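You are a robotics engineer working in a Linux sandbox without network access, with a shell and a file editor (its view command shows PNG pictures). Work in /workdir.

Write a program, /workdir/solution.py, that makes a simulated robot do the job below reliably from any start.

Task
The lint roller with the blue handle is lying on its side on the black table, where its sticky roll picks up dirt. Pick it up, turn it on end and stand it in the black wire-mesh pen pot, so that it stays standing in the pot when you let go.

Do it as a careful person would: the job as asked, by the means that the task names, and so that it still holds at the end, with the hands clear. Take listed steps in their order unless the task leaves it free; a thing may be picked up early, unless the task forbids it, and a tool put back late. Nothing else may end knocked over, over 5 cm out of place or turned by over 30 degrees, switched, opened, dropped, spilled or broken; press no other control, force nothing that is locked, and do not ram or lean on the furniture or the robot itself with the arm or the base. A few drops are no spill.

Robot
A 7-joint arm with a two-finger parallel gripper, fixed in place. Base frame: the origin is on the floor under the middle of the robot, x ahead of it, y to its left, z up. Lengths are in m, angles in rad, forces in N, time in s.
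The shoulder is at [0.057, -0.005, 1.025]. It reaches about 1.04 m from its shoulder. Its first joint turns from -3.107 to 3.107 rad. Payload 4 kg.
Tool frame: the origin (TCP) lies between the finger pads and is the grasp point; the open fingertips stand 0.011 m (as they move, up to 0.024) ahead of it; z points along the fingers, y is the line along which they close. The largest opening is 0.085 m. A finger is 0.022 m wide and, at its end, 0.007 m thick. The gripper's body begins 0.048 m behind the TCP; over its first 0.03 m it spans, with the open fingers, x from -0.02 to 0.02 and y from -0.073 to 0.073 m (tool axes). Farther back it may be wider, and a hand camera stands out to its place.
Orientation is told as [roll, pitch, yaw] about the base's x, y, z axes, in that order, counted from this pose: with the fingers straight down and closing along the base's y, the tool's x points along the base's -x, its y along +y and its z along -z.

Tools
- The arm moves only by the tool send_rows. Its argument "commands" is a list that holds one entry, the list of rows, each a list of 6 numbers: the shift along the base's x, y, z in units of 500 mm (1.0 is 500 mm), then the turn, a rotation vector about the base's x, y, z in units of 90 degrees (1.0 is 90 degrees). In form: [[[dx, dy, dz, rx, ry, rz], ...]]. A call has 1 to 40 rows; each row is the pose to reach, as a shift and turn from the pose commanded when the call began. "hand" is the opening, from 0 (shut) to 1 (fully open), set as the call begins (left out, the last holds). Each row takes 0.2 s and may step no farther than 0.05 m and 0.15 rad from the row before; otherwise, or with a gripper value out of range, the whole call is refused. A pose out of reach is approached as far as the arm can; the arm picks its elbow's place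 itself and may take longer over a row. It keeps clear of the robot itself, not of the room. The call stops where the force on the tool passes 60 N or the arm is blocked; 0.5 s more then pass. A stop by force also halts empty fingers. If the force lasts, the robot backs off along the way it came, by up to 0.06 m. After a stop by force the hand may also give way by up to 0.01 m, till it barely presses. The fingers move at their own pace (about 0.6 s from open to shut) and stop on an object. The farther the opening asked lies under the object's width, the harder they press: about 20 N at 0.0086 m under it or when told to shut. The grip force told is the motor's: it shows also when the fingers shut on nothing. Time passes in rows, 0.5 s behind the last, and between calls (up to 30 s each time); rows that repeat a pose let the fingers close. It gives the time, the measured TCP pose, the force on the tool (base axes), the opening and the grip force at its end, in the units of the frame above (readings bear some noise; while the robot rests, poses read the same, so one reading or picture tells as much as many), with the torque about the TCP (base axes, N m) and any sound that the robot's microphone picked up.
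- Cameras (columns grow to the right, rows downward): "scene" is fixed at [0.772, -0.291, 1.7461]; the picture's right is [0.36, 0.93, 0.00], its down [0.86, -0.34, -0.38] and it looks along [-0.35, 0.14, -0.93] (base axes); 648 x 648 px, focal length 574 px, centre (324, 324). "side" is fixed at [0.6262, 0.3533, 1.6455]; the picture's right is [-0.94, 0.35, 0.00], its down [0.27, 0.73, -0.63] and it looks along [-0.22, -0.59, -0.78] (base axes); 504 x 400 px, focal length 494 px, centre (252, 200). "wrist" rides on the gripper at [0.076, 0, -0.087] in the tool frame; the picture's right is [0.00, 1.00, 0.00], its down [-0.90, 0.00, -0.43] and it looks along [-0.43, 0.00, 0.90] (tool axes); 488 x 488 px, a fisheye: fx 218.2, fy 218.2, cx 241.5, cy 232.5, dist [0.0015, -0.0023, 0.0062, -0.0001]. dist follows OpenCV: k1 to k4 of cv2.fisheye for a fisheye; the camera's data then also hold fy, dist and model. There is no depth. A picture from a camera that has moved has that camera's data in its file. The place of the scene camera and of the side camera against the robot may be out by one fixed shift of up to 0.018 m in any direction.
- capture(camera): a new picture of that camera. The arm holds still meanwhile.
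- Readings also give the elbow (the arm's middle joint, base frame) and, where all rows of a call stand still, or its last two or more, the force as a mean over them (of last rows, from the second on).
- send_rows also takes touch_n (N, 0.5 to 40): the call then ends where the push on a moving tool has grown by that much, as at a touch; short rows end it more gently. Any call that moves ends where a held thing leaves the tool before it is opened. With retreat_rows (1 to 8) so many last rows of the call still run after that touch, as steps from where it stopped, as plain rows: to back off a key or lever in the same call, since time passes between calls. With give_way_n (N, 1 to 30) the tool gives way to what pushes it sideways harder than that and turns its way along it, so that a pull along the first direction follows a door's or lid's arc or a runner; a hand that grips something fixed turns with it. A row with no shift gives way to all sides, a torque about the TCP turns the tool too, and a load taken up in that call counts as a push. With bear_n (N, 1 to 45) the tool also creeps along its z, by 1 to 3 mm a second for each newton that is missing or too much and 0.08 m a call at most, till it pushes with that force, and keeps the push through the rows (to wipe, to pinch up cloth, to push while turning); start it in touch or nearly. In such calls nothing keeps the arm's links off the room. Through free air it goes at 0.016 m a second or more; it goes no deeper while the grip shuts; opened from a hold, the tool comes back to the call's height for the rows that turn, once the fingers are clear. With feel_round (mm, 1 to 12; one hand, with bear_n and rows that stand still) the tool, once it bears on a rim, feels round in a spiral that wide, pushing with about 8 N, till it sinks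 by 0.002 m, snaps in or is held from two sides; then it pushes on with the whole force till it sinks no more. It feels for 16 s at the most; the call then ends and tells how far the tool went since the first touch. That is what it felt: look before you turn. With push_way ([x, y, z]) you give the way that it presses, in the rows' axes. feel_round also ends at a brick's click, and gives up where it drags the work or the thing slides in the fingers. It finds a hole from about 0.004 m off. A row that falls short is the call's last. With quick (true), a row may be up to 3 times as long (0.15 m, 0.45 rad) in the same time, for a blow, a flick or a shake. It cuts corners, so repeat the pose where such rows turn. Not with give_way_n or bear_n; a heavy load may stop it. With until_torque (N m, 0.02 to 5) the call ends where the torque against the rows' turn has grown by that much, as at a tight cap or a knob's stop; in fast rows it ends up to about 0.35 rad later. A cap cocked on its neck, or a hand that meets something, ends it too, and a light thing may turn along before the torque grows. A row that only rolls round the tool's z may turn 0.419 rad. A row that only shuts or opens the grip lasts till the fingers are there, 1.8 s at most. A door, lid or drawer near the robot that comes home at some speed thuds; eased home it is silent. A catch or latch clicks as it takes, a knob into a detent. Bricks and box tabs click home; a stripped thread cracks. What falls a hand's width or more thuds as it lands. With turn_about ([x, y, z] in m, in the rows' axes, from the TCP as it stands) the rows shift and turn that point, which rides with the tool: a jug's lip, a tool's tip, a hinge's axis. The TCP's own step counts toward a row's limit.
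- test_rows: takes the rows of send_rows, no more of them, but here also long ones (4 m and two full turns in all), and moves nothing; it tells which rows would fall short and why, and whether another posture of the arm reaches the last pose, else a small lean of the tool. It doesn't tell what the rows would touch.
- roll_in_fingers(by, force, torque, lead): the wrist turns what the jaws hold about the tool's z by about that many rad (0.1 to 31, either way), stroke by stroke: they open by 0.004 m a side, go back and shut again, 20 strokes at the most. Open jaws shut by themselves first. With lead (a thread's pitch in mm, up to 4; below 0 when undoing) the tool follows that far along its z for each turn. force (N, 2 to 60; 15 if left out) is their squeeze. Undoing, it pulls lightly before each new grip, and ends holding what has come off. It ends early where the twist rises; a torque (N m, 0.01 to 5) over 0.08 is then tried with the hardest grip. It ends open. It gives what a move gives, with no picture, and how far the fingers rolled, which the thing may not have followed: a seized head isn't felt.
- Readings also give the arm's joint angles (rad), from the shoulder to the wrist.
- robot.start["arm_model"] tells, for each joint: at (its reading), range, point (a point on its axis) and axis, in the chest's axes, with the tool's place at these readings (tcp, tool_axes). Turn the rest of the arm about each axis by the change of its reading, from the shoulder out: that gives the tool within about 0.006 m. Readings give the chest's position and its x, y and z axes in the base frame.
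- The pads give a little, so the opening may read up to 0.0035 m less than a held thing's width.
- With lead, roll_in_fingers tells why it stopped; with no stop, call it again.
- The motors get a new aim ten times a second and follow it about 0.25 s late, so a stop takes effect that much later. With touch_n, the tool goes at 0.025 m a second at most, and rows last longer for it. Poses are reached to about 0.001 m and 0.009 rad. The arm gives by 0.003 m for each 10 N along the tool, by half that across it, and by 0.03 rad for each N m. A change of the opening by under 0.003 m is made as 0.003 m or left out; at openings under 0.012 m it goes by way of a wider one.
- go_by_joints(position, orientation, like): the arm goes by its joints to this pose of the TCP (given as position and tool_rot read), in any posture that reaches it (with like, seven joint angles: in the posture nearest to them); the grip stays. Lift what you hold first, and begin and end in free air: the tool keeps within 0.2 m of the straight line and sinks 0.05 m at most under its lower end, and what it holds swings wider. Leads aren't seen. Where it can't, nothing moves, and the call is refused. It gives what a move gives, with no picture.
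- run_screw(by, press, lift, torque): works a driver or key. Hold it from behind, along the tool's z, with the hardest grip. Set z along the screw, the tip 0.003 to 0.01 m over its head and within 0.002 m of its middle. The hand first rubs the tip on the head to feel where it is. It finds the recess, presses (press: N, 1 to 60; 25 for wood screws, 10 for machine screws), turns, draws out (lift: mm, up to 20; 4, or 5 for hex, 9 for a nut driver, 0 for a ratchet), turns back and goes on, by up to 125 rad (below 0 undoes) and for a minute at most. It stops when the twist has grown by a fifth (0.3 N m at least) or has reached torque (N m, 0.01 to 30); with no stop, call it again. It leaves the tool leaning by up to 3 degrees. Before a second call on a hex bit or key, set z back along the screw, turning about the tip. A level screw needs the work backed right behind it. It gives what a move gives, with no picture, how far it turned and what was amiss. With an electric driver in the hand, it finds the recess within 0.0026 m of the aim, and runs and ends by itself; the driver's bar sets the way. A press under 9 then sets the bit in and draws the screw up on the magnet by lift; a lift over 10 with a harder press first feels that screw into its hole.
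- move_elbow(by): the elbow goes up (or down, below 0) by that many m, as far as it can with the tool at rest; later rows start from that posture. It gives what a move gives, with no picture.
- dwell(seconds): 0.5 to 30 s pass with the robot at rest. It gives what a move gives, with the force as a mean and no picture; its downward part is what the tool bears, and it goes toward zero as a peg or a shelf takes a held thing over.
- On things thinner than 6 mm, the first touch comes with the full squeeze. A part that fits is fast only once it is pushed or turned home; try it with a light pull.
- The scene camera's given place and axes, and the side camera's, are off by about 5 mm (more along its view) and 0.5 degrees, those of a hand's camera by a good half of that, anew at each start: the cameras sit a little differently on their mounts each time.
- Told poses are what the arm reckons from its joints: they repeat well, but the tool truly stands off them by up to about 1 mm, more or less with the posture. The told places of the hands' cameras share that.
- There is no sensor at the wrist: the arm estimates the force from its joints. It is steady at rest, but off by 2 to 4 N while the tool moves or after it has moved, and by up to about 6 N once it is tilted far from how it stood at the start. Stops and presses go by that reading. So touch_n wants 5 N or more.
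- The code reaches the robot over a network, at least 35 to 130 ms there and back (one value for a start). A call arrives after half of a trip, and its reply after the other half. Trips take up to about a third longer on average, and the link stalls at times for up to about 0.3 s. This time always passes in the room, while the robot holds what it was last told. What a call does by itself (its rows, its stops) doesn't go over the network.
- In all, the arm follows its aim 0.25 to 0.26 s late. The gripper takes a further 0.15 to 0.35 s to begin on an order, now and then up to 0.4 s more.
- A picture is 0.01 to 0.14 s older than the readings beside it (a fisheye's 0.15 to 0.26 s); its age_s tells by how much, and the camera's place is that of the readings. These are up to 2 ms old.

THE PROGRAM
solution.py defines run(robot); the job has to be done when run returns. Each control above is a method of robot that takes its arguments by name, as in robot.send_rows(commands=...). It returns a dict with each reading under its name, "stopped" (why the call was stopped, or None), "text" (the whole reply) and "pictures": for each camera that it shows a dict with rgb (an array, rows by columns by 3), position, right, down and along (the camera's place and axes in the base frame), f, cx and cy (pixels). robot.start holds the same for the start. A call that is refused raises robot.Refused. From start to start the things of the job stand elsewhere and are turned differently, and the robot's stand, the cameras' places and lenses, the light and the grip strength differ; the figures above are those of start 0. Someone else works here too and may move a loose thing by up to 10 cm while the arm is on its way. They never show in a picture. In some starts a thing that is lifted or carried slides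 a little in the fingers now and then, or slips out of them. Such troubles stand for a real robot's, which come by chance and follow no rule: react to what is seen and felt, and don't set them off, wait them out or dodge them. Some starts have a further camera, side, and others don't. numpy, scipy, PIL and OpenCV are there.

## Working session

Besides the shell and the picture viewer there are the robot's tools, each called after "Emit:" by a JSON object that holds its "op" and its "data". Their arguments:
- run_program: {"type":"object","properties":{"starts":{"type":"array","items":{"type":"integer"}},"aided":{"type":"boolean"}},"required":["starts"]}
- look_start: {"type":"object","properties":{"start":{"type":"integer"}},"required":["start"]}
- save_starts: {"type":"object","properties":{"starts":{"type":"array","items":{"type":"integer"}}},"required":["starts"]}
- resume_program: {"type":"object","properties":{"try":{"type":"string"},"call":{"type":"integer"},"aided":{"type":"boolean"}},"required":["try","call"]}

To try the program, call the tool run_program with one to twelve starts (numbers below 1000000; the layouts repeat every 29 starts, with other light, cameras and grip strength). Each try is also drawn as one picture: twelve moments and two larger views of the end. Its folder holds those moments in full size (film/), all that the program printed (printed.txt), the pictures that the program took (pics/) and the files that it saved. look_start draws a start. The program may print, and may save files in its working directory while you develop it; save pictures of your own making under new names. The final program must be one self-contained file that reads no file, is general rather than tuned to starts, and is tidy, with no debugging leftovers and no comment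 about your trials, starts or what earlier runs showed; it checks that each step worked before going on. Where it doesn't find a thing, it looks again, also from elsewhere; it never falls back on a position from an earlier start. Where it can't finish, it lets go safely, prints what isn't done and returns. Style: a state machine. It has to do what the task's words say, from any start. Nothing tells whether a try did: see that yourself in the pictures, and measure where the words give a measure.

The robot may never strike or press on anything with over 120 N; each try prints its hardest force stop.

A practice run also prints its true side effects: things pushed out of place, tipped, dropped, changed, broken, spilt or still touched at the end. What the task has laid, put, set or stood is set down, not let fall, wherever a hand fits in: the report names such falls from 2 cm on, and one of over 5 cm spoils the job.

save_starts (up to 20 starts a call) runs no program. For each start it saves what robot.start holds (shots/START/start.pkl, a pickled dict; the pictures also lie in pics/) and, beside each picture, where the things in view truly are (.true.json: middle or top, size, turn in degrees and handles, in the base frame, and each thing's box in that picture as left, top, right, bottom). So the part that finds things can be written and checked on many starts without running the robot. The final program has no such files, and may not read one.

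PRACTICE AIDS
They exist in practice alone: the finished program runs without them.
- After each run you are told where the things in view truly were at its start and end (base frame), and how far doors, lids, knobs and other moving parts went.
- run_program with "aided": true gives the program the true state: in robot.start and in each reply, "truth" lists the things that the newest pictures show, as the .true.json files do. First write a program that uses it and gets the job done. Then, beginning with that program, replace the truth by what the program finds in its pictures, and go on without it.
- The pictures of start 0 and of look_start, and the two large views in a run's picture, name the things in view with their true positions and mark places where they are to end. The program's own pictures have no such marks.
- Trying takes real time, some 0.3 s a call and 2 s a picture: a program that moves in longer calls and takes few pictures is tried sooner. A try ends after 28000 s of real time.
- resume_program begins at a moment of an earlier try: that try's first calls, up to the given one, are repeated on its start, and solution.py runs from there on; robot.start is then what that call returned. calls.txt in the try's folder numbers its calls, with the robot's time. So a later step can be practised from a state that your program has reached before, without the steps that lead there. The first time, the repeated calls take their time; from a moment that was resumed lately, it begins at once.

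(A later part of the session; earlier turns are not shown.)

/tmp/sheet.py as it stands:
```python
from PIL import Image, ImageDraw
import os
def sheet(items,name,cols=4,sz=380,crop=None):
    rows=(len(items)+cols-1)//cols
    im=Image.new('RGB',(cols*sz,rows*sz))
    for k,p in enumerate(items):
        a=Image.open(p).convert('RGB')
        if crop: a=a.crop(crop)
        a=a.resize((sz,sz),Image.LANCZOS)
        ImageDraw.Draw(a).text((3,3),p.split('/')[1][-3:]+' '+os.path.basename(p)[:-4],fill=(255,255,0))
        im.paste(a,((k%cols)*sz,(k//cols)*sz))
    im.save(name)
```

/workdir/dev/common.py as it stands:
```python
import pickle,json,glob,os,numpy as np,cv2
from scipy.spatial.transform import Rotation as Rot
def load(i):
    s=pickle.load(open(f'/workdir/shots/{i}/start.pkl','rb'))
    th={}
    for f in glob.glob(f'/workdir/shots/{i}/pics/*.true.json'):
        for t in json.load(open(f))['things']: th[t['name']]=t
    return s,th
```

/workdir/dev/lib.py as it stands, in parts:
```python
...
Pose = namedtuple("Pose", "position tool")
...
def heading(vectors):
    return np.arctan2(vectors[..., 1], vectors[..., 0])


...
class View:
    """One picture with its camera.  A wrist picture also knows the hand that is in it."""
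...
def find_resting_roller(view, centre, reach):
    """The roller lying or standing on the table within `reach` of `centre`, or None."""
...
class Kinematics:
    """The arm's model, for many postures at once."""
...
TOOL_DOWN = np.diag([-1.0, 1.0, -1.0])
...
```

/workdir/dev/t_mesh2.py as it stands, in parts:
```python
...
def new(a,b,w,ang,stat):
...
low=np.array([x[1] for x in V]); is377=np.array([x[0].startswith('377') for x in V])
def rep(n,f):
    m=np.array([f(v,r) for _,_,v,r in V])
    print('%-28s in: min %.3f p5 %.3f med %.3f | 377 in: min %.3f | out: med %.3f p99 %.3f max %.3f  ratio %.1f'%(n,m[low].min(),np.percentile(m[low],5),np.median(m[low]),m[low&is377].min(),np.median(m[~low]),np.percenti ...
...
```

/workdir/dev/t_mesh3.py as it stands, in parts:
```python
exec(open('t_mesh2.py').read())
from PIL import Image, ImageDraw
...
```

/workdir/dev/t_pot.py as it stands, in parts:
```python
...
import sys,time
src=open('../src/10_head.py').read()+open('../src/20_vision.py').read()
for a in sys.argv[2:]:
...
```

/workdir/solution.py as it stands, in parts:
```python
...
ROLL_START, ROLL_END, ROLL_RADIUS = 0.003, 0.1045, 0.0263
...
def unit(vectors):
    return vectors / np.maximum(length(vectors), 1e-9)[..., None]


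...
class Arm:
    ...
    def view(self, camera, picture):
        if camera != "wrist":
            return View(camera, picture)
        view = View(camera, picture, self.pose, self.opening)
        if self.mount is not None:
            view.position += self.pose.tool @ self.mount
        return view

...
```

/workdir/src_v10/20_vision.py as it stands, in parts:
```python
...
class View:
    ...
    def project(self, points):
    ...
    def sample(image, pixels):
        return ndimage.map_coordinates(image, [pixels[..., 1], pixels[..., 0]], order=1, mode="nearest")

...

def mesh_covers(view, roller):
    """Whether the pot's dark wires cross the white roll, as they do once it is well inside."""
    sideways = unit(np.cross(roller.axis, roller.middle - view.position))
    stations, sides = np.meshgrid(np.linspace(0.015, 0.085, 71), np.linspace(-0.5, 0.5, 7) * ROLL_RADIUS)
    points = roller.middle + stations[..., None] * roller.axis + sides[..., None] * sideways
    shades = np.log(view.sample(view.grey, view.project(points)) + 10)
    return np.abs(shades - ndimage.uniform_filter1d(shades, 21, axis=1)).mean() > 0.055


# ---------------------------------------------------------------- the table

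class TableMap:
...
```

View /tmp/mesh.png

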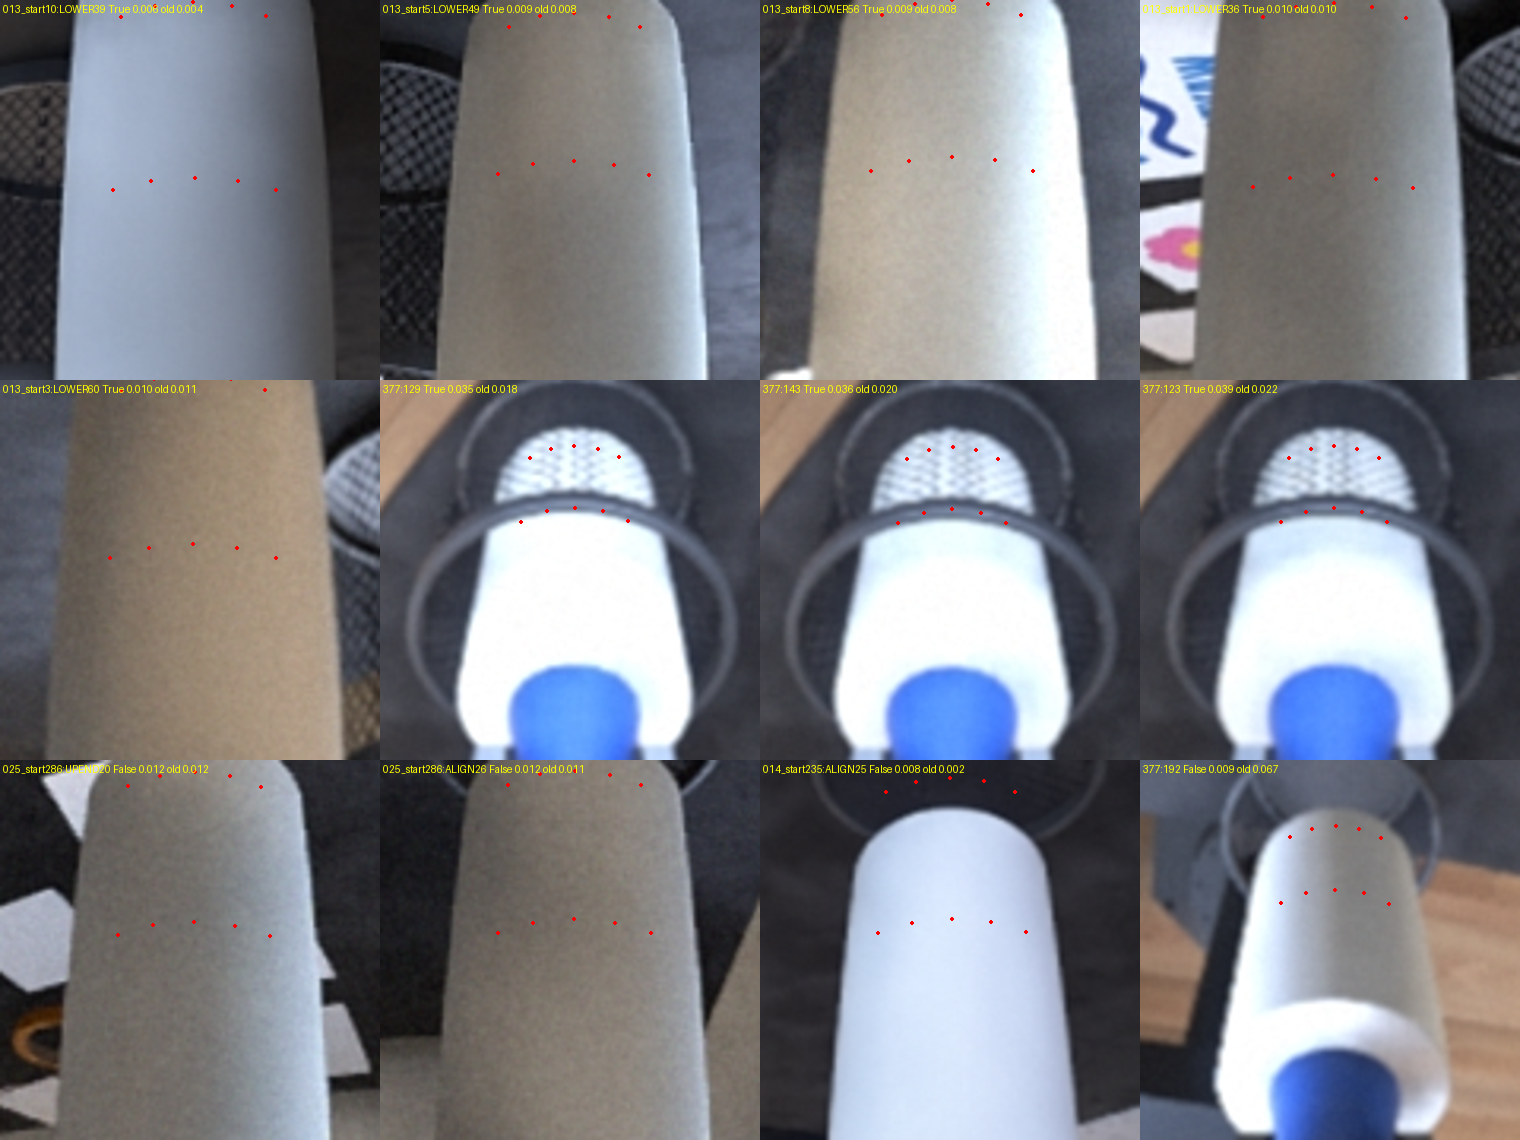

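```bash
cd /workdir/dev && cat > t_mesh4.py <<'EOF'
exec(open('t_mesh2.py').read())
out={'013_start10:LOWER39','013_start5:LOWER49','013_start8:LOWER56','013_start1:LOWER36','013_start3:LOWER60'}
low&=np.array([x[0] not in out for x in V])
rep('old',old)
for a,b in ((.03,.085),(.04,.085),(.045,.085),(.05,.09),(.04,.09)):
    for w in (5,7,9):
        for sn,stat in (('med',np.median),('p65',lambda x:np.percentile(x,65))):
            rep(f'{a} {b} {w} {sn}',new(a,b,w,.55,stat))
EOF
python t_mesh4.py | cut -c1-175
```

```text
155 403
old                          in: min 0.009 p5 0.025 med 0.165 | 377 in: min 0.018 | out: med 0.004 p99 0.032 max 0.067  ratio 0.1 025_start282:LOWER46 377:192
0.03 0.085 5 med             in: min 0.012 p5 0.028 med 0.157 | 377 in: min 0.021 | out: med 0.003 p99 0.010 max 0.011  ratio 1.1 025_start282:LOWER46 025_start286:ALIGN26
0.03 0.085 5 p65             in: min 0.025 p5 0.050 med 0.212 | 377 in: min 0.042 | out: med 0.004 p99 0.013 max 0.015  ratio 1.7 025_start282:LOWER46 025_start286:UPEND20
0.03 0.085 7 med             in: min 0.019 p5 0.038 med 0.184 | 377 in: min 0.029 | out: med 0.004 p99 0.010 max 0.012  ratio 1.5 025_start282:LOWER46 025_start286:ALIGN26
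0.03 0.085 7 p65             in: min 0.042 p5 0.068 med 0.248 | 377 in: min 0.056 | out: med 0.005 p99 0.014 max 0.016  ratio 2.6 025_start282:LOWER46 025_start286:UPEND20
0.03 0.085 9 med             in: min 0.027 p5 0.054 med 0.195 | 377 in: min 0.043 | out: med 0.005 p99 0.011 max 0.013  ratio 2.0 025_start282:LOWER46 025_start286:UPEND20
0.03 0.085 9 p65             in: min 0.061 p5 0.101 med 0.267 | 377 in: min 0.085 | out: med 0.007 p99 0.016 max 0.018  ratio 3.4 025_start282:LOWER46 025_start286:ALIGN26
0.04 0.085 5 med             in: min 0.014 p5 0.036 med 0.147 | 377 in: min 0.027 | out: med 0.003 p99 0.009 max 0.010  ratio 1.3 025_start282:LOWER46 025_start286:ALIGN26
0.04 0.085 5 p65             in: min 0.043 p5 0.056 med 0.204 | 377 in: min 0.045 | out: med 0.004 p99 0.013 max 0.015  ratio 2.9 025_start282:LOWER46 025_start286:ALIGN26
0.04 0.085 7 med             in: min 0.020 p5 0.047 med 0.167 | 377 in: min 0.038 | out: med 0.004 p99 0.010 max 0.012  ratio 1.7 025_start282:LOWER46 025_start286:ALIGN26
0.04 0.085 7 p65             in: min 0.061 p5 0.075 med 0.221 | 377 in: min 0.068 | out: med 0.005 p99 0.014 max 0.015  ratio 3.9 025_start282:LOWER46 025_start286:UPEND20
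0.04 0.085 9 med             in: min 0.029 p5 0.060 med 0.173 | 377 in: min 0.048 | out: med 0.005 p99 0.011 max 0.013  ratio 2.3 025_start282:LOWER46 025_start286:ALIGN26
0.04 0.085 9 p65             in: min 0.086 p5 0.097 med 0.231 | 377 in: min 0.086 | out: med 0.006 p99 0.016 max 0.018  ratio 4.9 377:129 025_start286:UPEND20
0.045 0.085 5 med            in: min 0.016 p5 0.038 med 0.144 | 377 in: min 0.030 | out: med 0.003 p99 0.009 max 0.010  ratio 1.5 025_start282:LOWER46 025_start286:ALIGN26
0.045 0.085 5 p65            in: min 0.046 p5 0.054 med 0.193 | 377 in: min 0.046 | out: med 0.004 p99 0.013 max 0.015  ratio 3.1 377:196 025_start286:ALIGN26
0.045 0.085 7 med            in: min 0.022 p5 0.047 med 0.161 | 377 in: min 0.039 | out: med 0.004 p99 0.010 max 0.011  ratio 2.0 025_start282:LOWER46 025_start286:UPEND20
0.045 0.085 7 p65            in: min 0.061 p5 0.074 med 0.214 | 377 in: min 0.061 | out: med 0.005 p99 0.014 max 0.016  ratio 3.9 377:143 025_start286:UPEND20
0.045 0.085 9 med            in: min 0.032 p5 0.055 med 0.161 | 377 in: min 0.043 | out: med 0.004 p99 0.011 max 0.013  ratio 2.5 025_start282:LOWER46 025_start286:ALIGN26
0.045 0.085 9 p65            in: min 0.069 p5 0.092 med 0.216 | 377 in: min 0.069 | out: med 0.006 p99 0.015 max 0.017  ratio 4.1 377:143 025_start286:ALIGN26
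0.05 0.09 5 med              in: min 0.026 p5 0.031 med 0.138 | 377 in: min 0.026 | out: med 0.003 p99 0.009 max 0.010  ratio 2.5 377:115 025_start286:ALIGN26
0.05 0.09 5 p65              in: min 0.038 p5 0.045 med 0.183 | 377 in: min 0.038 | out: med 0.004 p99 0.013 max 0.014  ratio 2.6 377:143 025_start286:ALIGN26
0.05 0.09 7 med              in: min 0.032 p5 0.039 med 0.151 | 377 in: min 0.032 | out: med 0.004 p99 0.010 max 0.011  ratio 2.9 377:129 025_start286:UPEND20
0.05 0.09 7 p65              in: min 0.048 p5 0.058 med 0.205 | 377 in: min 0.048 | out: med 0.005 p99 0.015 max 0.015  ratio 3.1 377:199 025_start286:ALIGN26
0.05 0.09 9 med              in: min 0.035 p5 0.046 med 0.150 | 377 in: min 0.035 | out: med 0.005 p99 0.011 max 0.012  ratio 2.8 377:129 025_start286:UPEND20
0.05 0.09 9 p65              in: min 0.057 p5 0.070 med 0.205 | 377 in: min 0.057 | out: med 0.006 p99 0.016 max 0.024  ratio 2.3 377:143 014_start235:ALIGN25
0.04 0.09 5 med              in: min 0.018 p5 0.035 med 0.154 | 377 in: min 0.026 | out: med 0.003 p99 0.009 max 0.011  ratio 1.6 025_start282:LOWER46 025_start286:ALIGN26
0.04 0.09 5 p65              in: min 0.045 p5 0.055 med 0.210 | 377 in: min 0.045 | out: med 0.004 p99 0.013 max 0.015  ratio 3.1 377:196 025_start286:UPEND20
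0.04 0.09 7 med              in: min 0.028 p5 0.044 med 0.166 | 377 in: min 0.037 | out: med 0.004 p99 0.010 max 0.012  ratio 2.4 025_start282:LOWER46 025_start286:UPEND20
0.04 0.09 7 p65              in: min 0.062 p5 0.073 med 0.221 | 377 in: min 0.062 | out: med 0.005 p99 0.014 max 0.016  ratio 3.9 377:129 025_start286:UPEND20
0.04 0.09 9 med              in: min 0.040 p5 0.061 med 0.173 | 377 in: min 0.046 | out: med 0.005 p99 0.011 max 0.013  ratio 3.1 025_start282:LOWER46 025_start286:ALIGN26
0.04 0.09 9 p65              in: min 0.086 p5 0.099 med 0.231 | 377 in: min 0.086 | out: med 0.007 p99 0.016 max 0.020  ratio 4.3 377:129 014_start235:ALIGN25
```

```bash
cd /workdir && python - <<'EOF'
p='src/20_vision.py'; s=open(p).read()
old=s[s.index('def mesh_covers(view, roller):'):]
old=old[:old.index('> 0.055')+len('> 0.055')]
new='''def mesh_covers(view, roller):
    """Whether the pot's dark wires cross the near side of the white roll, as they do once it is well inside.

    Only the roll's lower part counts: from steeply above, the rest is seen through the pot's mouth.
    """
    sideways = unit(np.cross(roller.axis, roller.middle - view.position))
    stations, angles = np.array(np.meshgrid(np.linspace(0.04, 0.085, 31), np.linspace(-0.55, 0.55, 31)))[..., None]
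    radial = np.cos(angles) * np.cross(roller.axis, sideways) + np.sin(angles) * sideways
    points = roller.middle + stations * roller.axis + ROLL_RADIUS * radial
    shades = np.log(view.sample(view.grey, view.project(points)) + 10)
    return np.percentile(np.abs(shades - ndimage.uniform_filter(shades, 9)), 65) > 0.04'''
open(p,'w').write(s.replace(old,new))
EOF
./build.sh && diff final_039.py solution.py; awk 'length>120' solution.py | wc -l
cd dev && cat > t_mesh5.py <<'EOF'
exec(open('t_mesh2.py').read())
out={'013_start10:LOWER39','013_start5:LOWER49','013_start8:LOWER56','013_start1:LOWER36','013_start3:LOWER60'}
low&=np.array([x[0] not in out for x in V])
m=np.array([mesh_covers(v,r) for _,_,v,r in V]); print('inside accepted',m[low].sum(),'of',low.sum(),'; outside accepted',m[~low].sum(),'of',(~low).sum())
EOF
python t_mesh5.py
```

```text
1507 solution.py
518c518,521
<     """Whether the pot's dark wires cross the white roll, as they do once it is well inside."""
---
>     """Whether the pot's dark wires cross the near side of the white roll, as they do once it is well inside.
> 
>     Only the roll's lower part counts: from steeply above, the rest is seen through the pot's mouth.
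>     """
520,521c523,525
<     stations, sides = np.meshgrid(np.linspace(0.015, 0.085, 71), np.linspace(-0.5, 0.5, 7) * ROLL_RADIUS)
<     points = roller.middle + stations[..., None] * roller.axis + sides[..., None] * sideways
---
>     stations, angles = np.array(np.meshgrid(np.linspace(0.04, 0.085, 31), np.linspace(-0.55, 0.55, 31)))[..., None]
>     radial = np.cos(angles) * np.cross(roller.axis, sideways) + np.sin(angles) * sideways
>     points = roller.middle + stations * roller.axis + ROLL_RADIUS * radial
523c527
<     return np.abs(shades - ndimage.uniform_filter1d(shades, 21, axis=1)).mean() > 0.055
---
>     return np.percentile(np.abs(shades - ndimage.uniform_filter(shades, 9)), 65) > 0.04
0
155 403
inside accepted 150 of 150 ; outside accepted 0 of 408
```

Emit:
{"op": "run_program", "data": {"starts": [377]}}

```text
start 377: the program ran to its end; ended at 95 s after 56 calls; force stops 0; side effects: none; picture: runs/042_start377/film.png
truly, at the start (base frame, m): lint roller middle [0.753, -0.159, 0.786], turned 52.0 degrees; pen pot middle [0.446, -0.014, 0.809], turned -127.0 degrees
truly, at the end (base frame, m): lint roller middle [0.446, -0.018, 0.872], turned 82.0 degrees; pen pot middle [0.446, -0.014, 0.809], turned -127.0 degrees; sticky roll middle [0.446, -0.018, 0.818], turned to 0.4 degrees (shut 0.0, open 360.0); wave transfer middle [0.765, 0.145, 0.76], its own corners [[0.72, 0.199, 0.76], [0.711, 0.1, 0.76], [0.81, 0.091, 0.76], [0.819, 0.19, 0.76]], 100% lying open; flower transfer middle [0.77, 0.27, 0.76], its own corners [[0.715, 0.314, 0.76], [0.726, 0.215, 0.76], [0.825, 0.226, 0.76], [0.814, 0.325, 0.76]], 100% lying open
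truly, parts that move: sticky roll turns from 0 (shut) to 360 (open) degrees: 0 at the start, -1.1 to 4 on the way, 0.4 at the end
Done: the lint roller stands in the pen pot.
```

Emit:
{"op": "run_program", "data": {"starts": [378,379,380,381,382,383,384,385,386,387,388,389]}}

```text
start 378: the program ran to its end; ended at 60 s after 37 calls; force stops 0; side effects: none; picture: runs/043_start378/film.png
truly, at the start (base frame, m): lint roller middle [-0.042, -0.753, 0.786], turned -167.0 degrees; pen pot middle [0.201, -0.471, 0.809], turned -50.0 degrees
truly, at the end (base frame, m): lint roller middle [0.197, -0.472, 0.872], turned 76.0 degrees; pen pot middle [0.201, -0.471, 0.809], turned -50.0 degrees; sticky roll middle [0.197, -0.472, 0.818], turned to 0.8 degrees (shut 0.0, open 360.0); wave transfer middle [0.195, -0.615, 0.76], its own corners [[0.249, -0.57, 0.76], [0.149, -0.561, 0.76], [0.141, -0.661, 0.76], [0.24, -0.669, 0.76]], 100% lying open; flower transfer middle [0.32, -0.62, 0.76], its own corners [[0.364, -0.565, 0.76], [0.265, -0.576, 0.76], [0.275, -0.675, 0.76], [0.375, -0.665, 0.76]], 100% lying open; blank fabric patch middle [0.265, -0.735, 0.761], its own corners [[0.307, -0.692, 0.761], [0.217, -0.698, 0.761], [0.223, -0.778, 0.761], [0.312, -0.772, 0.761]], 100% lying open
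truly, parts that move: sticky roll turns from 0 (shut) to 360 (open) degrees: 0.1 at the start, 0.1 to 0.8 on the way, 0.8 at the end
Done: the lint roller stands in the pen pot.

start 379: the program ran to its end; ended at 109 s after 62 calls; force stops 0; side effects: none; picture: runs/043_start379/film.png
truly, at the start (base frame, m): lint roller middle [0.796, -0.168, 0.786], turned 126.0 degrees; pen pot middle [0.614, 0.098, 0.809], turned -71.0 degrees
truly, at the end (base frame, m): lint roller middle [0.612, 0.098, 0.872], turned 122.0 degrees; pen pot middle [0.614, 0.098, 0.809], turned -71.0 degrees; sticky roll middle [0.612, 0.098, 0.818], turned to 0.7 degrees (shut 0.0, open 360.0); wave transfer middle [0.765, 0.145, 0.76], its own corners [[0.72, 0.199, 0.76], [0.711, 0.099, 0.76], [0.81, 0.091, 0.76], [0.819, 0.19, 0.76]], 100% lying open; flower transfer middle [0.77, 0.27, 0.76], its own corners [[0.715, 0.314, 0.76], [0.726, 0.215, 0.76], [0.825, 0.225, 0.76], [0.815, 0.325, 0.76]], 100% lying open
truly, parts that move: sticky roll turns from 0 (shut) to 360 (open) degrees: 0 at the start, -1.1 to 1.1 on the way, 0.7 at the end
Done: the lint roller stands in the pen pot.

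start 380: the program ran to its end; ended at 101 s after 61 calls; force stops 0; side effects: none; picture: runs/043_start380/film.png
truly, at the start (base frame, m): lint roller middle [0.718, 0.111, 0.786], turned 116.0 degrees; pen pot middle [0.299, 0.227, 0.809], turned -106.0 degrees
truly, at the end (base frame, m): lint roller middle [0.298, 0.229, 0.872], turned 84.0 degrees; pen pot middle [0.299, 0.227, 0.809], turned -106.0 degrees; sticky roll middle [0.298, 0.229, 0.818], turned to -5.9 degrees (shut 0.0, open 360.0); wave transfer middle [0.565, 0.345, 0.76], its own corners [[0.52, 0.399, 0.76], [0.511, 0.3, 0.76], [0.61, 0.291, 0.76], [0.619, 0.39, 0.76]], 100% lying open; flower transfer middle [0.57, 0.47, 0.76], its own corners [[0.515, 0.514, 0.76], [0.526, 0.415, 0.76], [0.625, 0.426, 0.76], [0.614, 0.525, 0.76]], 100% lying open
truly, parts that move: sticky roll turns from 0 (shut) to 360 (open) degrees: 0 at the start, -5.9 to 0 on the way, -5.9 at the end
Done: the lint roller stands in the pen pot.

start 381: the program ran to its end; ended at 94 s after 59 calls; force stops 0; side effects: none; picture: runs/043_start381/film.png
truly, at the start (base frame, m): lint roller middle [0.82, 0.087, 0.786], turned 104.0 degrees; pen pot middle [0.639, -0.111, 0.809], turned 13.0 degrees
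truly, at the end (base frame, m): lint roller middle [0.638, -0.109, 0.872], turned 140.0 degrees; pen pot middle [0.639, -0.111, 0.809], turned 13.0 degrees; sticky roll middle [0.638, -0.109, 0.818], turned to 2.6 degrees (shut 0.0, open 360.0); wave transfer middle [0.765, 0.145, 0.76], its own corners [[0.72, 0.199, 0.76], [0.711, 0.099, 0.76], [0.81, 0.091, 0.76], [0.819, 0.19, 0.76]], 100% lying open
truly, parts that move: sticky roll turns from 0 (shut) to 360 (open) degrees: 0 at the start, 0 to 2.6 on the way, 2.6 at the end
Done: the lint roller stands in the pen pot.

start 382: the program ran to its end; ended at 187 s after 182 calls; force stops 0; side effects: none; picture: runs/043_start382/film.png
truly, at the start (base frame, m): lint roller middle [0.894, 0.125, 0.786], turned -137.0 degrees; pen pot middle [0.641, -0.075, 0.809], turned -109.0 degrees
truly, at the end (base frame, m): lint roller middle [1.016, 0.014, 0.786], turned -132.0 degrees; pen pot middle [0.641, -0.075, 0.809], turned -109.0 degrees; wave transfer middle [0.815, 0.195, 0.76], its own corners [[0.77, 0.249, 0.76], [0.761, 0.149, 0.76], [0.86, 0.141, 0.76], [0.869, 0.24, 0.76]], 100% lying open; flower transfer middle [0.82, 0.32, 0.76], its own corners [[0.765, 0.364, 0.76], [0.776, 0.265, 0.76], [0.875, 0.275, 0.76], [0.865, 0.375, 0.76]], 100% lying open; blank fabric patch middle [0.935, 0.265, 0.761], its own corners [[0.892, 0.307, 0.761], [0.898, 0.217, 0.761], [0.978, 0.223, 0.761], [0.972, 0.312, 0.761]], 100% lying open; blank photo plate middle [0.85, 0.47, 0.761], turned -87.0 degrees; heat tape roll middle [0.975, 0.385, 0.767], turned -90.0 degrees
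truly, parts that move: sticky roll turns from 0 (shut) to 360 (open) degrees: 0 at the start, 0 to 60.1 on the way, 60.1 at the end
Not done: the lint roller is not seen standing in the pen pot (no success in reaching the roller).

start 383: the program ran to its end; ended at 60 s after 35 calls; force stops 0; side effects: none; picture: runs/043_start383/film.png
truly, at the start (base frame, m): lint roller middle [0.765, 0.021, 0.786], turned 74.0 degrees; pen pot middle [0.592, -0.138, 0.809], turned 115.0 degrees
truly, at the end (base frame, m): lint roller middle [0.591, -0.141, 0.872], turned -119.0 degrees; pen pot middle [0.592, -0.138, 0.809], turned 115.0 degrees; sticky roll middle [0.591, -0.141, 0.818], turned to 0.6 degrees (shut 0.0, open 360.0); wave transfer middle [0.715, 0.145, 0.76], its own corners [[0.67, 0.199, 0.76], [0.661, 0.099, 0.76], [0.76, 0.091, 0.76], [0.769, 0.19, 0.76]], 100% lying open; flower transfer middle [0.72, 0.27, 0.76], its own corners [[0.665, 0.314, 0.76], [0.676, 0.215, 0.76], [0.775, 0.225, 0.76], [0.765, 0.325, 0.76]], 100% lying open; blank fabric patch middle [0.835, 0.215, 0.761], its own corners [[0.792, 0.257, 0.761], [0.798, 0.167, 0.761], [0.878, 0.173, 0.761], [0.872, 0.263, 0.761]], 100% lying open
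truly, parts that move: sticky roll turns from 0 (shut) to 360 (open) degrees: 0 at the start, 0 to 1.6 on the way, 0.6 at the end
Done: the lint roller stands in the pen pot.

start 384: the program ran to its end; ended at 139 s after 95 calls; force stops 0; side effects: none; picture: runs/043_start384/film.png
truly, at the start (base frame, m): lint roller middle [0.865, -0.084, 0.786], turned 91.0 degrees; pen pot middle [0.475, -0.084, 0.809], turned -131.0 degrees
truly, at the end (base frame, m): lint roller middle [0.478, -0.078, 0.872], turned 29.0 degrees; pen pot middle [0.475, -0.084, 0.809], turned -131.0 degrees; sticky roll middle [0.478, -0.078, 0.818], turned to -33.3 degrees (shut 0.0, open 360.0); wave transfer middle [0.765, 0.145, 0.76], its own corners [[0.72, 0.199, 0.76], [0.711, 0.099, 0.76], [0.81, 0.091, 0.76], [0.819, 0.19, 0.76]], 100% lying open
truly, parts that move: sticky roll turns from 0 (shut) to 360 (open) degrees: 0 at the start, -33.3 to 0 on the way, -33.3 at the end
Done: the lint roller stands in the pen pot.

start 385: the program ran to its end; ended at 103 s after 56 calls; force stops 0; side effects: none; picture: runs/043_start385/film.png
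truly, at the start (base frame, m): lint roller middle [0.865, -0.066, 0.786], turned -103.0 degrees; pen pot middle [0.65, -0.174, 0.809], turned -115.0 degrees
truly, at the end (base frame, m): lint roller middle [0.646, -0.176, 0.872], turned 16.0 degrees; pen pot middle [0.65, -0.174, 0.809], turned -115.0 degrees; sticky roll middle [0.646, -0.176, 0.818], turned to 7.3 degrees (shut 0.0, open 360.0)
truly, parts that move: sticky roll turns from 0 (shut) to 360 (open) degrees: 0 at the start, 0 to 8.1 on the way, 7.3 at the end
Done: the lint roller stands in the pen pot.

start 386: the program ran to its end; ended at 78 s after 42 calls; force stops 0; side effects: none; picture: runs/043_start386/film.png
truly, at the start (base frame, m): lint roller middle [0.755, -0.216, 0.786], turned 28.0 degrees; pen pot middle [0.543, -0.083, 0.809], turned -129.0 degrees
truly, at the end (base frame, m): lint roller middle [0.541, -0.081, 0.872], turned -43.0 degrees; pen pot middle [0.543, -0.083, 0.809], turned -129.0 degrees; sticky roll middle [0.541, -0.081, 0.818], turned to -0.6 degrees (shut 0.0, open 360.0)
truly, parts that move: sticky roll turns from 0 (shut) to 360 (open) degrees: 0 at the start, -1 to 0 on the way, -0.6 at the end
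Done: the lint roller stands in the pen pot.

start 387: the program ran to its end; ended at 129 s after 77 calls; force stops 0; side effects: none; picture: runs/043_start387/film.png
truly, at the start (base frame, m): lint roller middle [0.692, 0.11, 0.786], turned 139.0 degrees; pen pot middle [0.461, -0.099, 0.809], turned -38.0 degrees; sticky roll middle [0.651, 0.145, 0.786], turned to 0.0 degrees (shut 0.0, open 360.0)
truly, at the end (base frame, m): lint roller middle [0.461, -0.099, 0.872], turned 57.0 degrees; pen pot middle [0.461, -0.099, 0.809], turned -38.0 degrees; sticky roll middle [0.461, -0.099, 0.818], turned to -29.3 degrees (shut 0.0, open 360.0)
truly, parts that move: sticky roll turns from 0 (shut) to 360 (open) degrees: 0 at the start, -29.9 to 0 on the way, -29.3 at the end
Done: the lint roller stands in the pen pot.

start 388: the program ran to its end; ended at 90 s after 58 calls; force stops 0; side effects: none; picture: runs/043_start388/film.png
truly, at the start (base frame, m): lint roller middle [0.851, 0.014, 0.786], turned -129.0 degrees; pen pot middle [0.526, -0.065, 0.809], turned -150.0 degrees
truly, at the end (base frame, m): lint roller middle [0.527, -0.063, 0.872], turned 43.0 degrees; pen pot middle [0.526, -0.065, 0.809], turned -150.0 degrees; sticky roll middle [0.527, -0.063, 0.818], turned to 0.7 degrees (shut 0.0, open 360.0)
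truly, parts that move: sticky roll turns from 0 (shut) to 360 (open) degrees: 0 at the start, -1.5 to 0.7 on the way, 0.7 at the end
Done: the lint roller stands in the pen pot.

start 389: the program ran to its end; ended at 128 s after 80 calls; force stops 0; side effects: none; picture: runs/043_start389/film.png
truly, at the start (base frame, m): lint roller middle [0.76, -0.093, 0.786], turned -147.0 degrees; pen pot middle [0.595, 0.03, 0.809], turned 169.0 degrees; sticky roll middle [0.715, -0.123, 0.786], turned to 0.0 degrees (shut 0.0, open 360.0)
truly, at the end (base frame, m): lint roller middle [0.594, 0.032, 0.872], turned -107.0 degrees; pen pot middle [0.595, 0.03, 0.809], turned 169.0 degrees; sticky roll middle [0.594, 0.032, 0.818], turned to 60.8 degrees (shut 0.0, open 360.0); wave transfer middle [0.815, 0.195, 0.76], its own corners [[0.77, 0.249, 0.76], [0.761, 0.149, 0.76], [0.86, 0.141, 0.76], [0.869, 0.24, 0.76]], 100% lying open
truly, parts that move: sticky roll turns from 0 (shut) to 360 (open) degrees: 0 at the start, 0 to 60.8 on the way, 60.8 at the end
Done: the lint roller stands in the pen pot.
```

View /workdir/runs/043_start382/film.png

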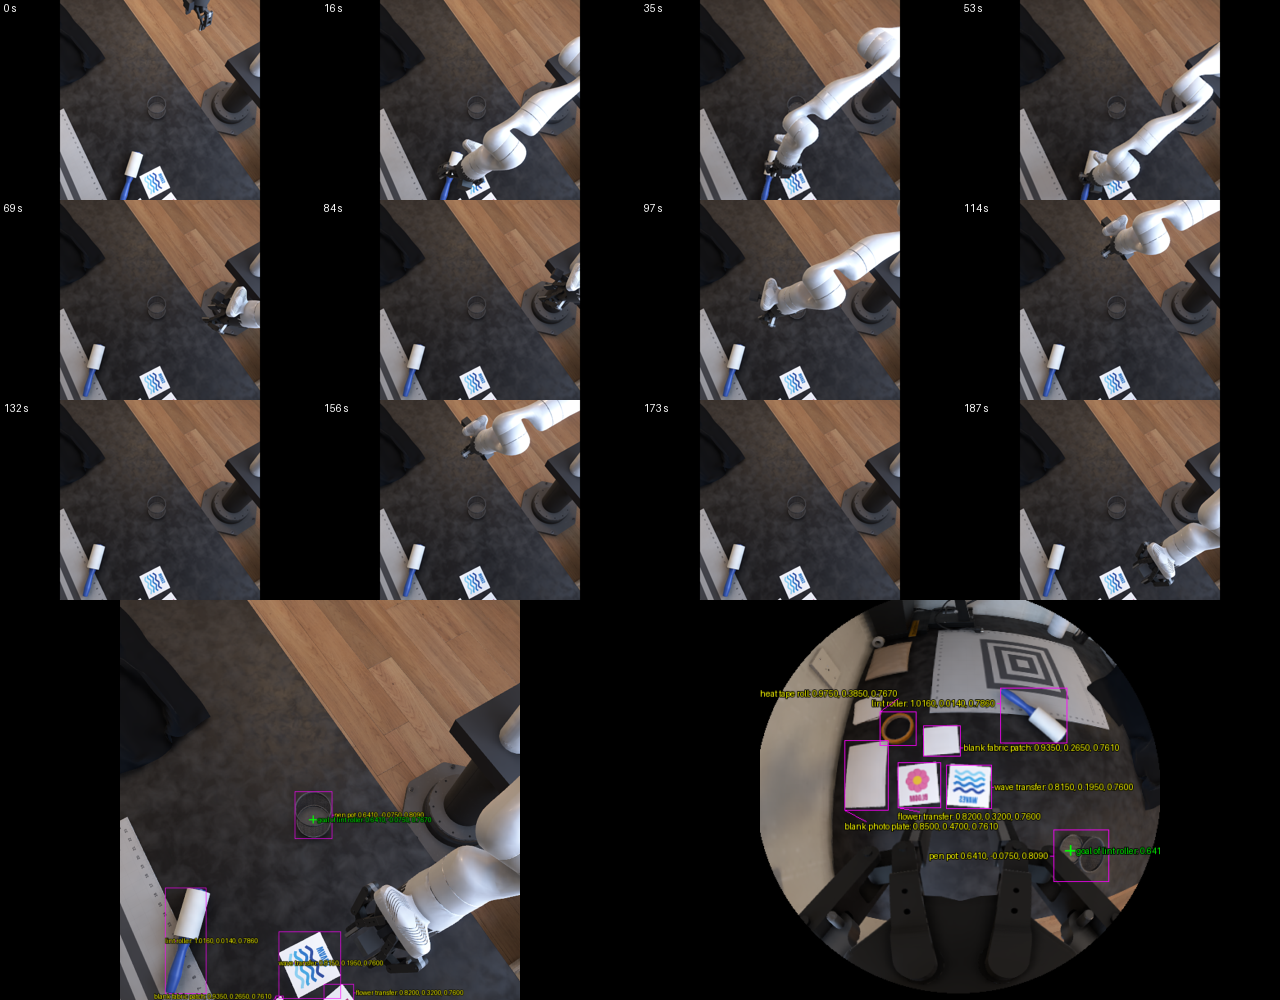

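```bash
cd /workdir && cp solution.py final_043.py && rm -rf src_v11 && cp -r src src_v11; awk '{printf "%s:%s:%s ", $1,$2,substr($4,1,4)}' runs/043_start382/calls.txt; echo; ls runs/043_start382/pics | grep png | sed 's/.png//' | head -40 | tr '\n' ' '; echo; for d in runs/043_start*; do echo "$d dwell=$(grep -c dwell $d/calls.txt) lines=$(wc -l < $d/calls.txt)"; done
```

```text
1:5.3:go_b 2:5.4:test 3:5.4:capt 4:10.6:send 5:10.6:capt 6:15.8:send 7:15.9:capt 8:16.2:capt 9:17.8:go_b 10:17.9:test 11:17.9:capt 12:18.2:capt 13:20.5:send 14:22.6:send 15:22.7:capt 16:23.1:capt 17:25.9:send 18:27.9:send 19:27.9:capt 20:28.5:test 21:31.1:send 22:33.1:send 23:34.9:send 24:38.1:send 25:40.2:dwel 26:40.3:capt 27:40.3:capt 28:40.4:capt 29:43.4:go_b 30:43.5:test 31:43.5:capt 32:43.8:capt 33:45.4:send 34:47.6:send 35:47.6:capt 36:48.0:capt 37:51.0:send 38:53.1:send 39:53.2:capt 40:53.9:test 41:55.7:send 42:57.8:send 43:59.6:send 44:62.8:send 45:64.8:dwel 46:64.9:capt 47:64.9:capt 48:65.0:capt 49:69.0:go_b 50:69.0:capt 51:69.3:capt 52:69.4:capt 53:71.3:send 54:73.8:go_b 55:73.8:capt 56:73.9:capt 57:73.9:capt 58:75.6:send 59:78.3:go_b 60:78.3:capt 61:78.4:capt 62:78.5:capt 63:80.3:send 64:84.2:go_b 65:84.2:capt 66:84.3:capt 67:84.3:capt 68:86.2:send 69:87.6:go_b 70:87.7:capt 71:87.8:capt 72:87.8:capt 73:89.6:send 74:91.8:go_b 75:91.8:capt 76:91.9:capt 77:92.0:capt 78:93.7:send 79:97.1:go_b 80:97.2:capt 81:97.2:capt 82:97.3:capt 83:99.1:send 84:101.3:go_b 85:101.3:capt 86:101.4:capt 87:101.4:capt 88:103.1:send 89:106.2:go_b 90:106.2:capt 91:106.3:capt 92:106.4:capt 93:108.2:send 94:109.8:go_b 95:109.8:capt 96:109.9:capt 97:110.0:capt 98:111.8:send 99:113.6:go_b 100:113.7:capt 101:113.7:capt 102:113.8:capt 103:115.6:send 104:118.2:go_b 105:118.3:capt 106:118.3:capt 107:118.4:capt 108:120.2:send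 109:123.1:go_b 110:123.1:capt 111:123.2:capt 112:123.2:capt 113:125.1:send 114:126.8:go_b 115:126.8:capt 116:126.9:capt 117:127.0:capt 118:128.8:send 119:131.7:go_b 120:131.8:capt 121:131.8:capt 122:131.9:capt 123:133.7:send 124:137.2:go_b 125:137.3:capt 126:137.4:capt 127:137.4:capt 128:139.4:send 129:142.6:go_b 130:142.6:capt 131:142.7:capt 132:142.8:capt 133:144.6:send 134:147.5:go_b 135:147.5:capt 136:147.6:capt 137:147.7:capt 138:149.4:send 139:151.9:go_b 140:151.9:capt 141:152.0:capt 142:152.1:capt 143:154.0:send 144:156.1:go_b 145:156.2:capt 146:156.2:capt 147:156.3:capt 148:158.1:send 149:160.4:go_b 150:160.5:capt 151:160.6:capt 152:160.6:capt 153:162.4:send 154:164.2:go_b 155:164.3:capt 156:164.4:capt 157:164.4:capt 158:166.2:send 159:168.1:go_b 160:168.1:capt 161:168.2:capt 162:168.3:capt 163:170.1:send 164:173.0:go_b 165:173.0:capt 166:173.1:capt 167:173.2:capt 168:175.0:send 169:176.9:go_b 170:176.9:capt 171:177.0:capt 172:177.1:capt 173:178.8:send 174:181.9:go_b 175:182.0:capt 176:182.0:capt 177:182.1:capt 178:183.8:send 179:186.5:go_b 180:186.6:capt 181:186.7:capt 182:186.7:capt 
000_scene 000_side 000_wrist 004_wrist 007_wrist 010_wrist 011_scene 014_wrist 015_scene 018_wrist 019_scene 022_wrist 032_scene 033_side 034_wrist 037_wrist 038_scene 041_wrist 042_scene 046_wrist 055_scene 056_side 057_wrist 059_scene 060_side 061_wrist 064_scene 065_side 066_wrist 069_scene 070_side 071_wrist 075_scene 076_side 077_wrist 080_scene 081_side 082_wrist 085_scene 086_side 
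runs/043_start378 dwell=1 lines=37
runs/043_start379 dwell=1 lines=62
runs/043_start380 dwell=1 lines=61
runs/043_start381 dwell=1 lines=59
runs/043_start382 dwell=2 lines=182
runs/043_start383 dwell=1 lines=35
runs/043_start384 dwell=3 lines=95
runs/043_start385 dwell=1 lines=56
runs/043_start386 dwell=1 lines=42
runs/043_start387 dwell=2 lines=77
runs/043_start388 dwell=1 lines=58
runs/043_start389 dwell=3 lines=80
```

Emit:
{"op": "save_starts", "data": {"starts": [382]}}

```text
shots/382: start.pkl, pics/000_scene.true.json, pics/000_wrist.true.json, pics/000_side.true.json
```

```bash
cd /workdir && python - <<'EOF'
import sys; sys.path.insert(0,'/tmp')
from sheet import sheet
d='runs/043_start382/pics/'
sheet([d+f'{n}.png' for n in ['018_wrist','022_wrist','032_scene','034_wrist','041_wrist','046_wrist','055_scene','057_wrist']],'/tmp/s382.png')
EOF
cd dev && cat > t_382.py <<'EOF'
from common import *
from PIL import Image
exec(open('lib.py').read())
s,_=load(382)
w=s['pictures']['wrist']; tool0=Rot.from_euler('xyz',s['tool_rot']).as_matrix()@TOOL_DOWN
A=np.array([w['right'],w['down'],w['along']])@tool0; c=(np.array(w['position'])-s['position'])@tool0
def view(n,opening):
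    d=f'../runs/043_start382/pics/{n:03d}_wrist'
    p=json.load(open(d+'.json')); p['rgb']=np.array(Image.open(d+'.png').convert('RGB'))
    tool=Rot.from_matrix(np.array([p['right'],p['down'],p['along']]).T@A).as_matrix()
    return View('wrist',p,Pose(np.array(p['position'])-tool@c,tool),opening)
K=Kinematics(s); print('shoulder',K.shoulder,'reach',K.reach,'hand',K.hand)
if __name__=='__main__':
  for n in (14,18,22,34,37,41,46,57,61):
    v=view(n,.042); r=find_resting_roller(v,np.array([.9,.1,.786]),.3)
    print(n,'tcp',v.hand.position.round(3),'z',v.hand.tool[:,2].round(2),'y',v.hand.tool[:,1].round(2),None if r is None else (r.middle.round(3),np.degrees(heading(r.axis)).round(0)))
EOF
python t_382.py; cat landings3.py | head -50
```

```text
shoulder [6.0000e-02 8.8000e-05 1.0248e+00] reach 0.7352659585178545 hand 0.3094999206819802
14 tcp [0.862 0.144 0.975] z [ 0.47  0.   -0.88] y [-0.64  0.69 -0.34] (array([0.892, 0.124, 0.786]), np.float64(-137.0))
18 tcp [0.888 0.143 0.835] z [ 0.47  0.   -0.88] y [-0.64  0.69 -0.34] None
22 tcp [0.906 0.142 0.797] z [ 0.47  0.   -0.88] y [-0.64  0.68 -0.34] None
34 tcp [0.821 0.139 1.07 ] z [ 0.4   0.16 -0.9 ] y [-0.82  0.51 -0.27] (array([0.892, 0.121, 0.786]), np.float64(-132.0))
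37 tcp [0.858 0.149 0.975] z [ 0.48 -0.09 -0.87] y [-0.67  0.61 -0.43] (array([0.891, 0.119, 0.786]), np.float64(-133.0))
41 tcp [0.883 0.144 0.837] z [ 0.48 -0.07 -0.88] y [-0.67  0.61 -0.42] None
46 tcp [0.905 0.141 0.798] z [ 0.48 -0.09 -0.87] y [-0.66  0.61 -0.42] None
57 tcp [0.834 0.131 1.07 ] z [ 0.47 -0.08 -0.88] y [-0.67  0.61 -0.42] (array([1.014, 0.015, 0.786]), np.float64(-132.0))
61 tcp [0.537 0.114 1.064] z [ 0.29 -0.5  -0.82] y [-0.87 -0.5  -0.  ] (array([1.009, 0.016, 0.786]), np.float64(-132.0))
from common import *
import re,sys
exec(open('lib.py').read())
vec=lambda s:np.array([float(x) for x in s.split()])
rows=[];KK={}
for f in sorted(glob.glob('../runs/*/trace.txt')):
    run,st=map(int,re.search(r'runs/(\d+)_start(\d+)',f).groups())
    if run<9: continue
    L=open(f).read().split('\n'); state=None
    for i,l in enumerate(L):
        m=re.match(r'^([A-Z_]+) ',l)
        if m: state=m.group(1)
        if 'left the tool' in l:
            K=KK.setdefault(st%29,None) or Kinematics(load(st%29)[0]);KK[st%29]=K
            p=vec(re.search(r' p \[([^\]]*)\]',l).group(1)); q=vec(re.search(r' q \[([^\]]*)\]',l).group(1))
            T=K.forward(q[None])[2].tool[0]; ax=T@np.array([np.cos(.6),0,np.sin(.6)])
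            for k in L[i:]:
                m=re.search(r'find_resting_roller \w+ \[([^\]]*)\] \[([^\]]*)\]',k)
                if m:
                    c,a=vec(m.group(1)),vec(m.group(2)); d=c[:2]-p[:2]
                    rows.append((abs(np.degrees(np.arcsin(T[2,1]))),'%d:%d %s h %.0f pitch %.0f lat %.0f%s'%(run,st,state[:4],100*(p[2]-.79),np.degrees(np.arcsin(-ax[2])),100*abs(a[0]*d[1]-a[1]*d[0]),' st' if a[2]<-.9 else ''))); break
print(' | '.join('T%.0f %s'%r for r in sorted(rows) if 'RELA' not in r[1]))
```

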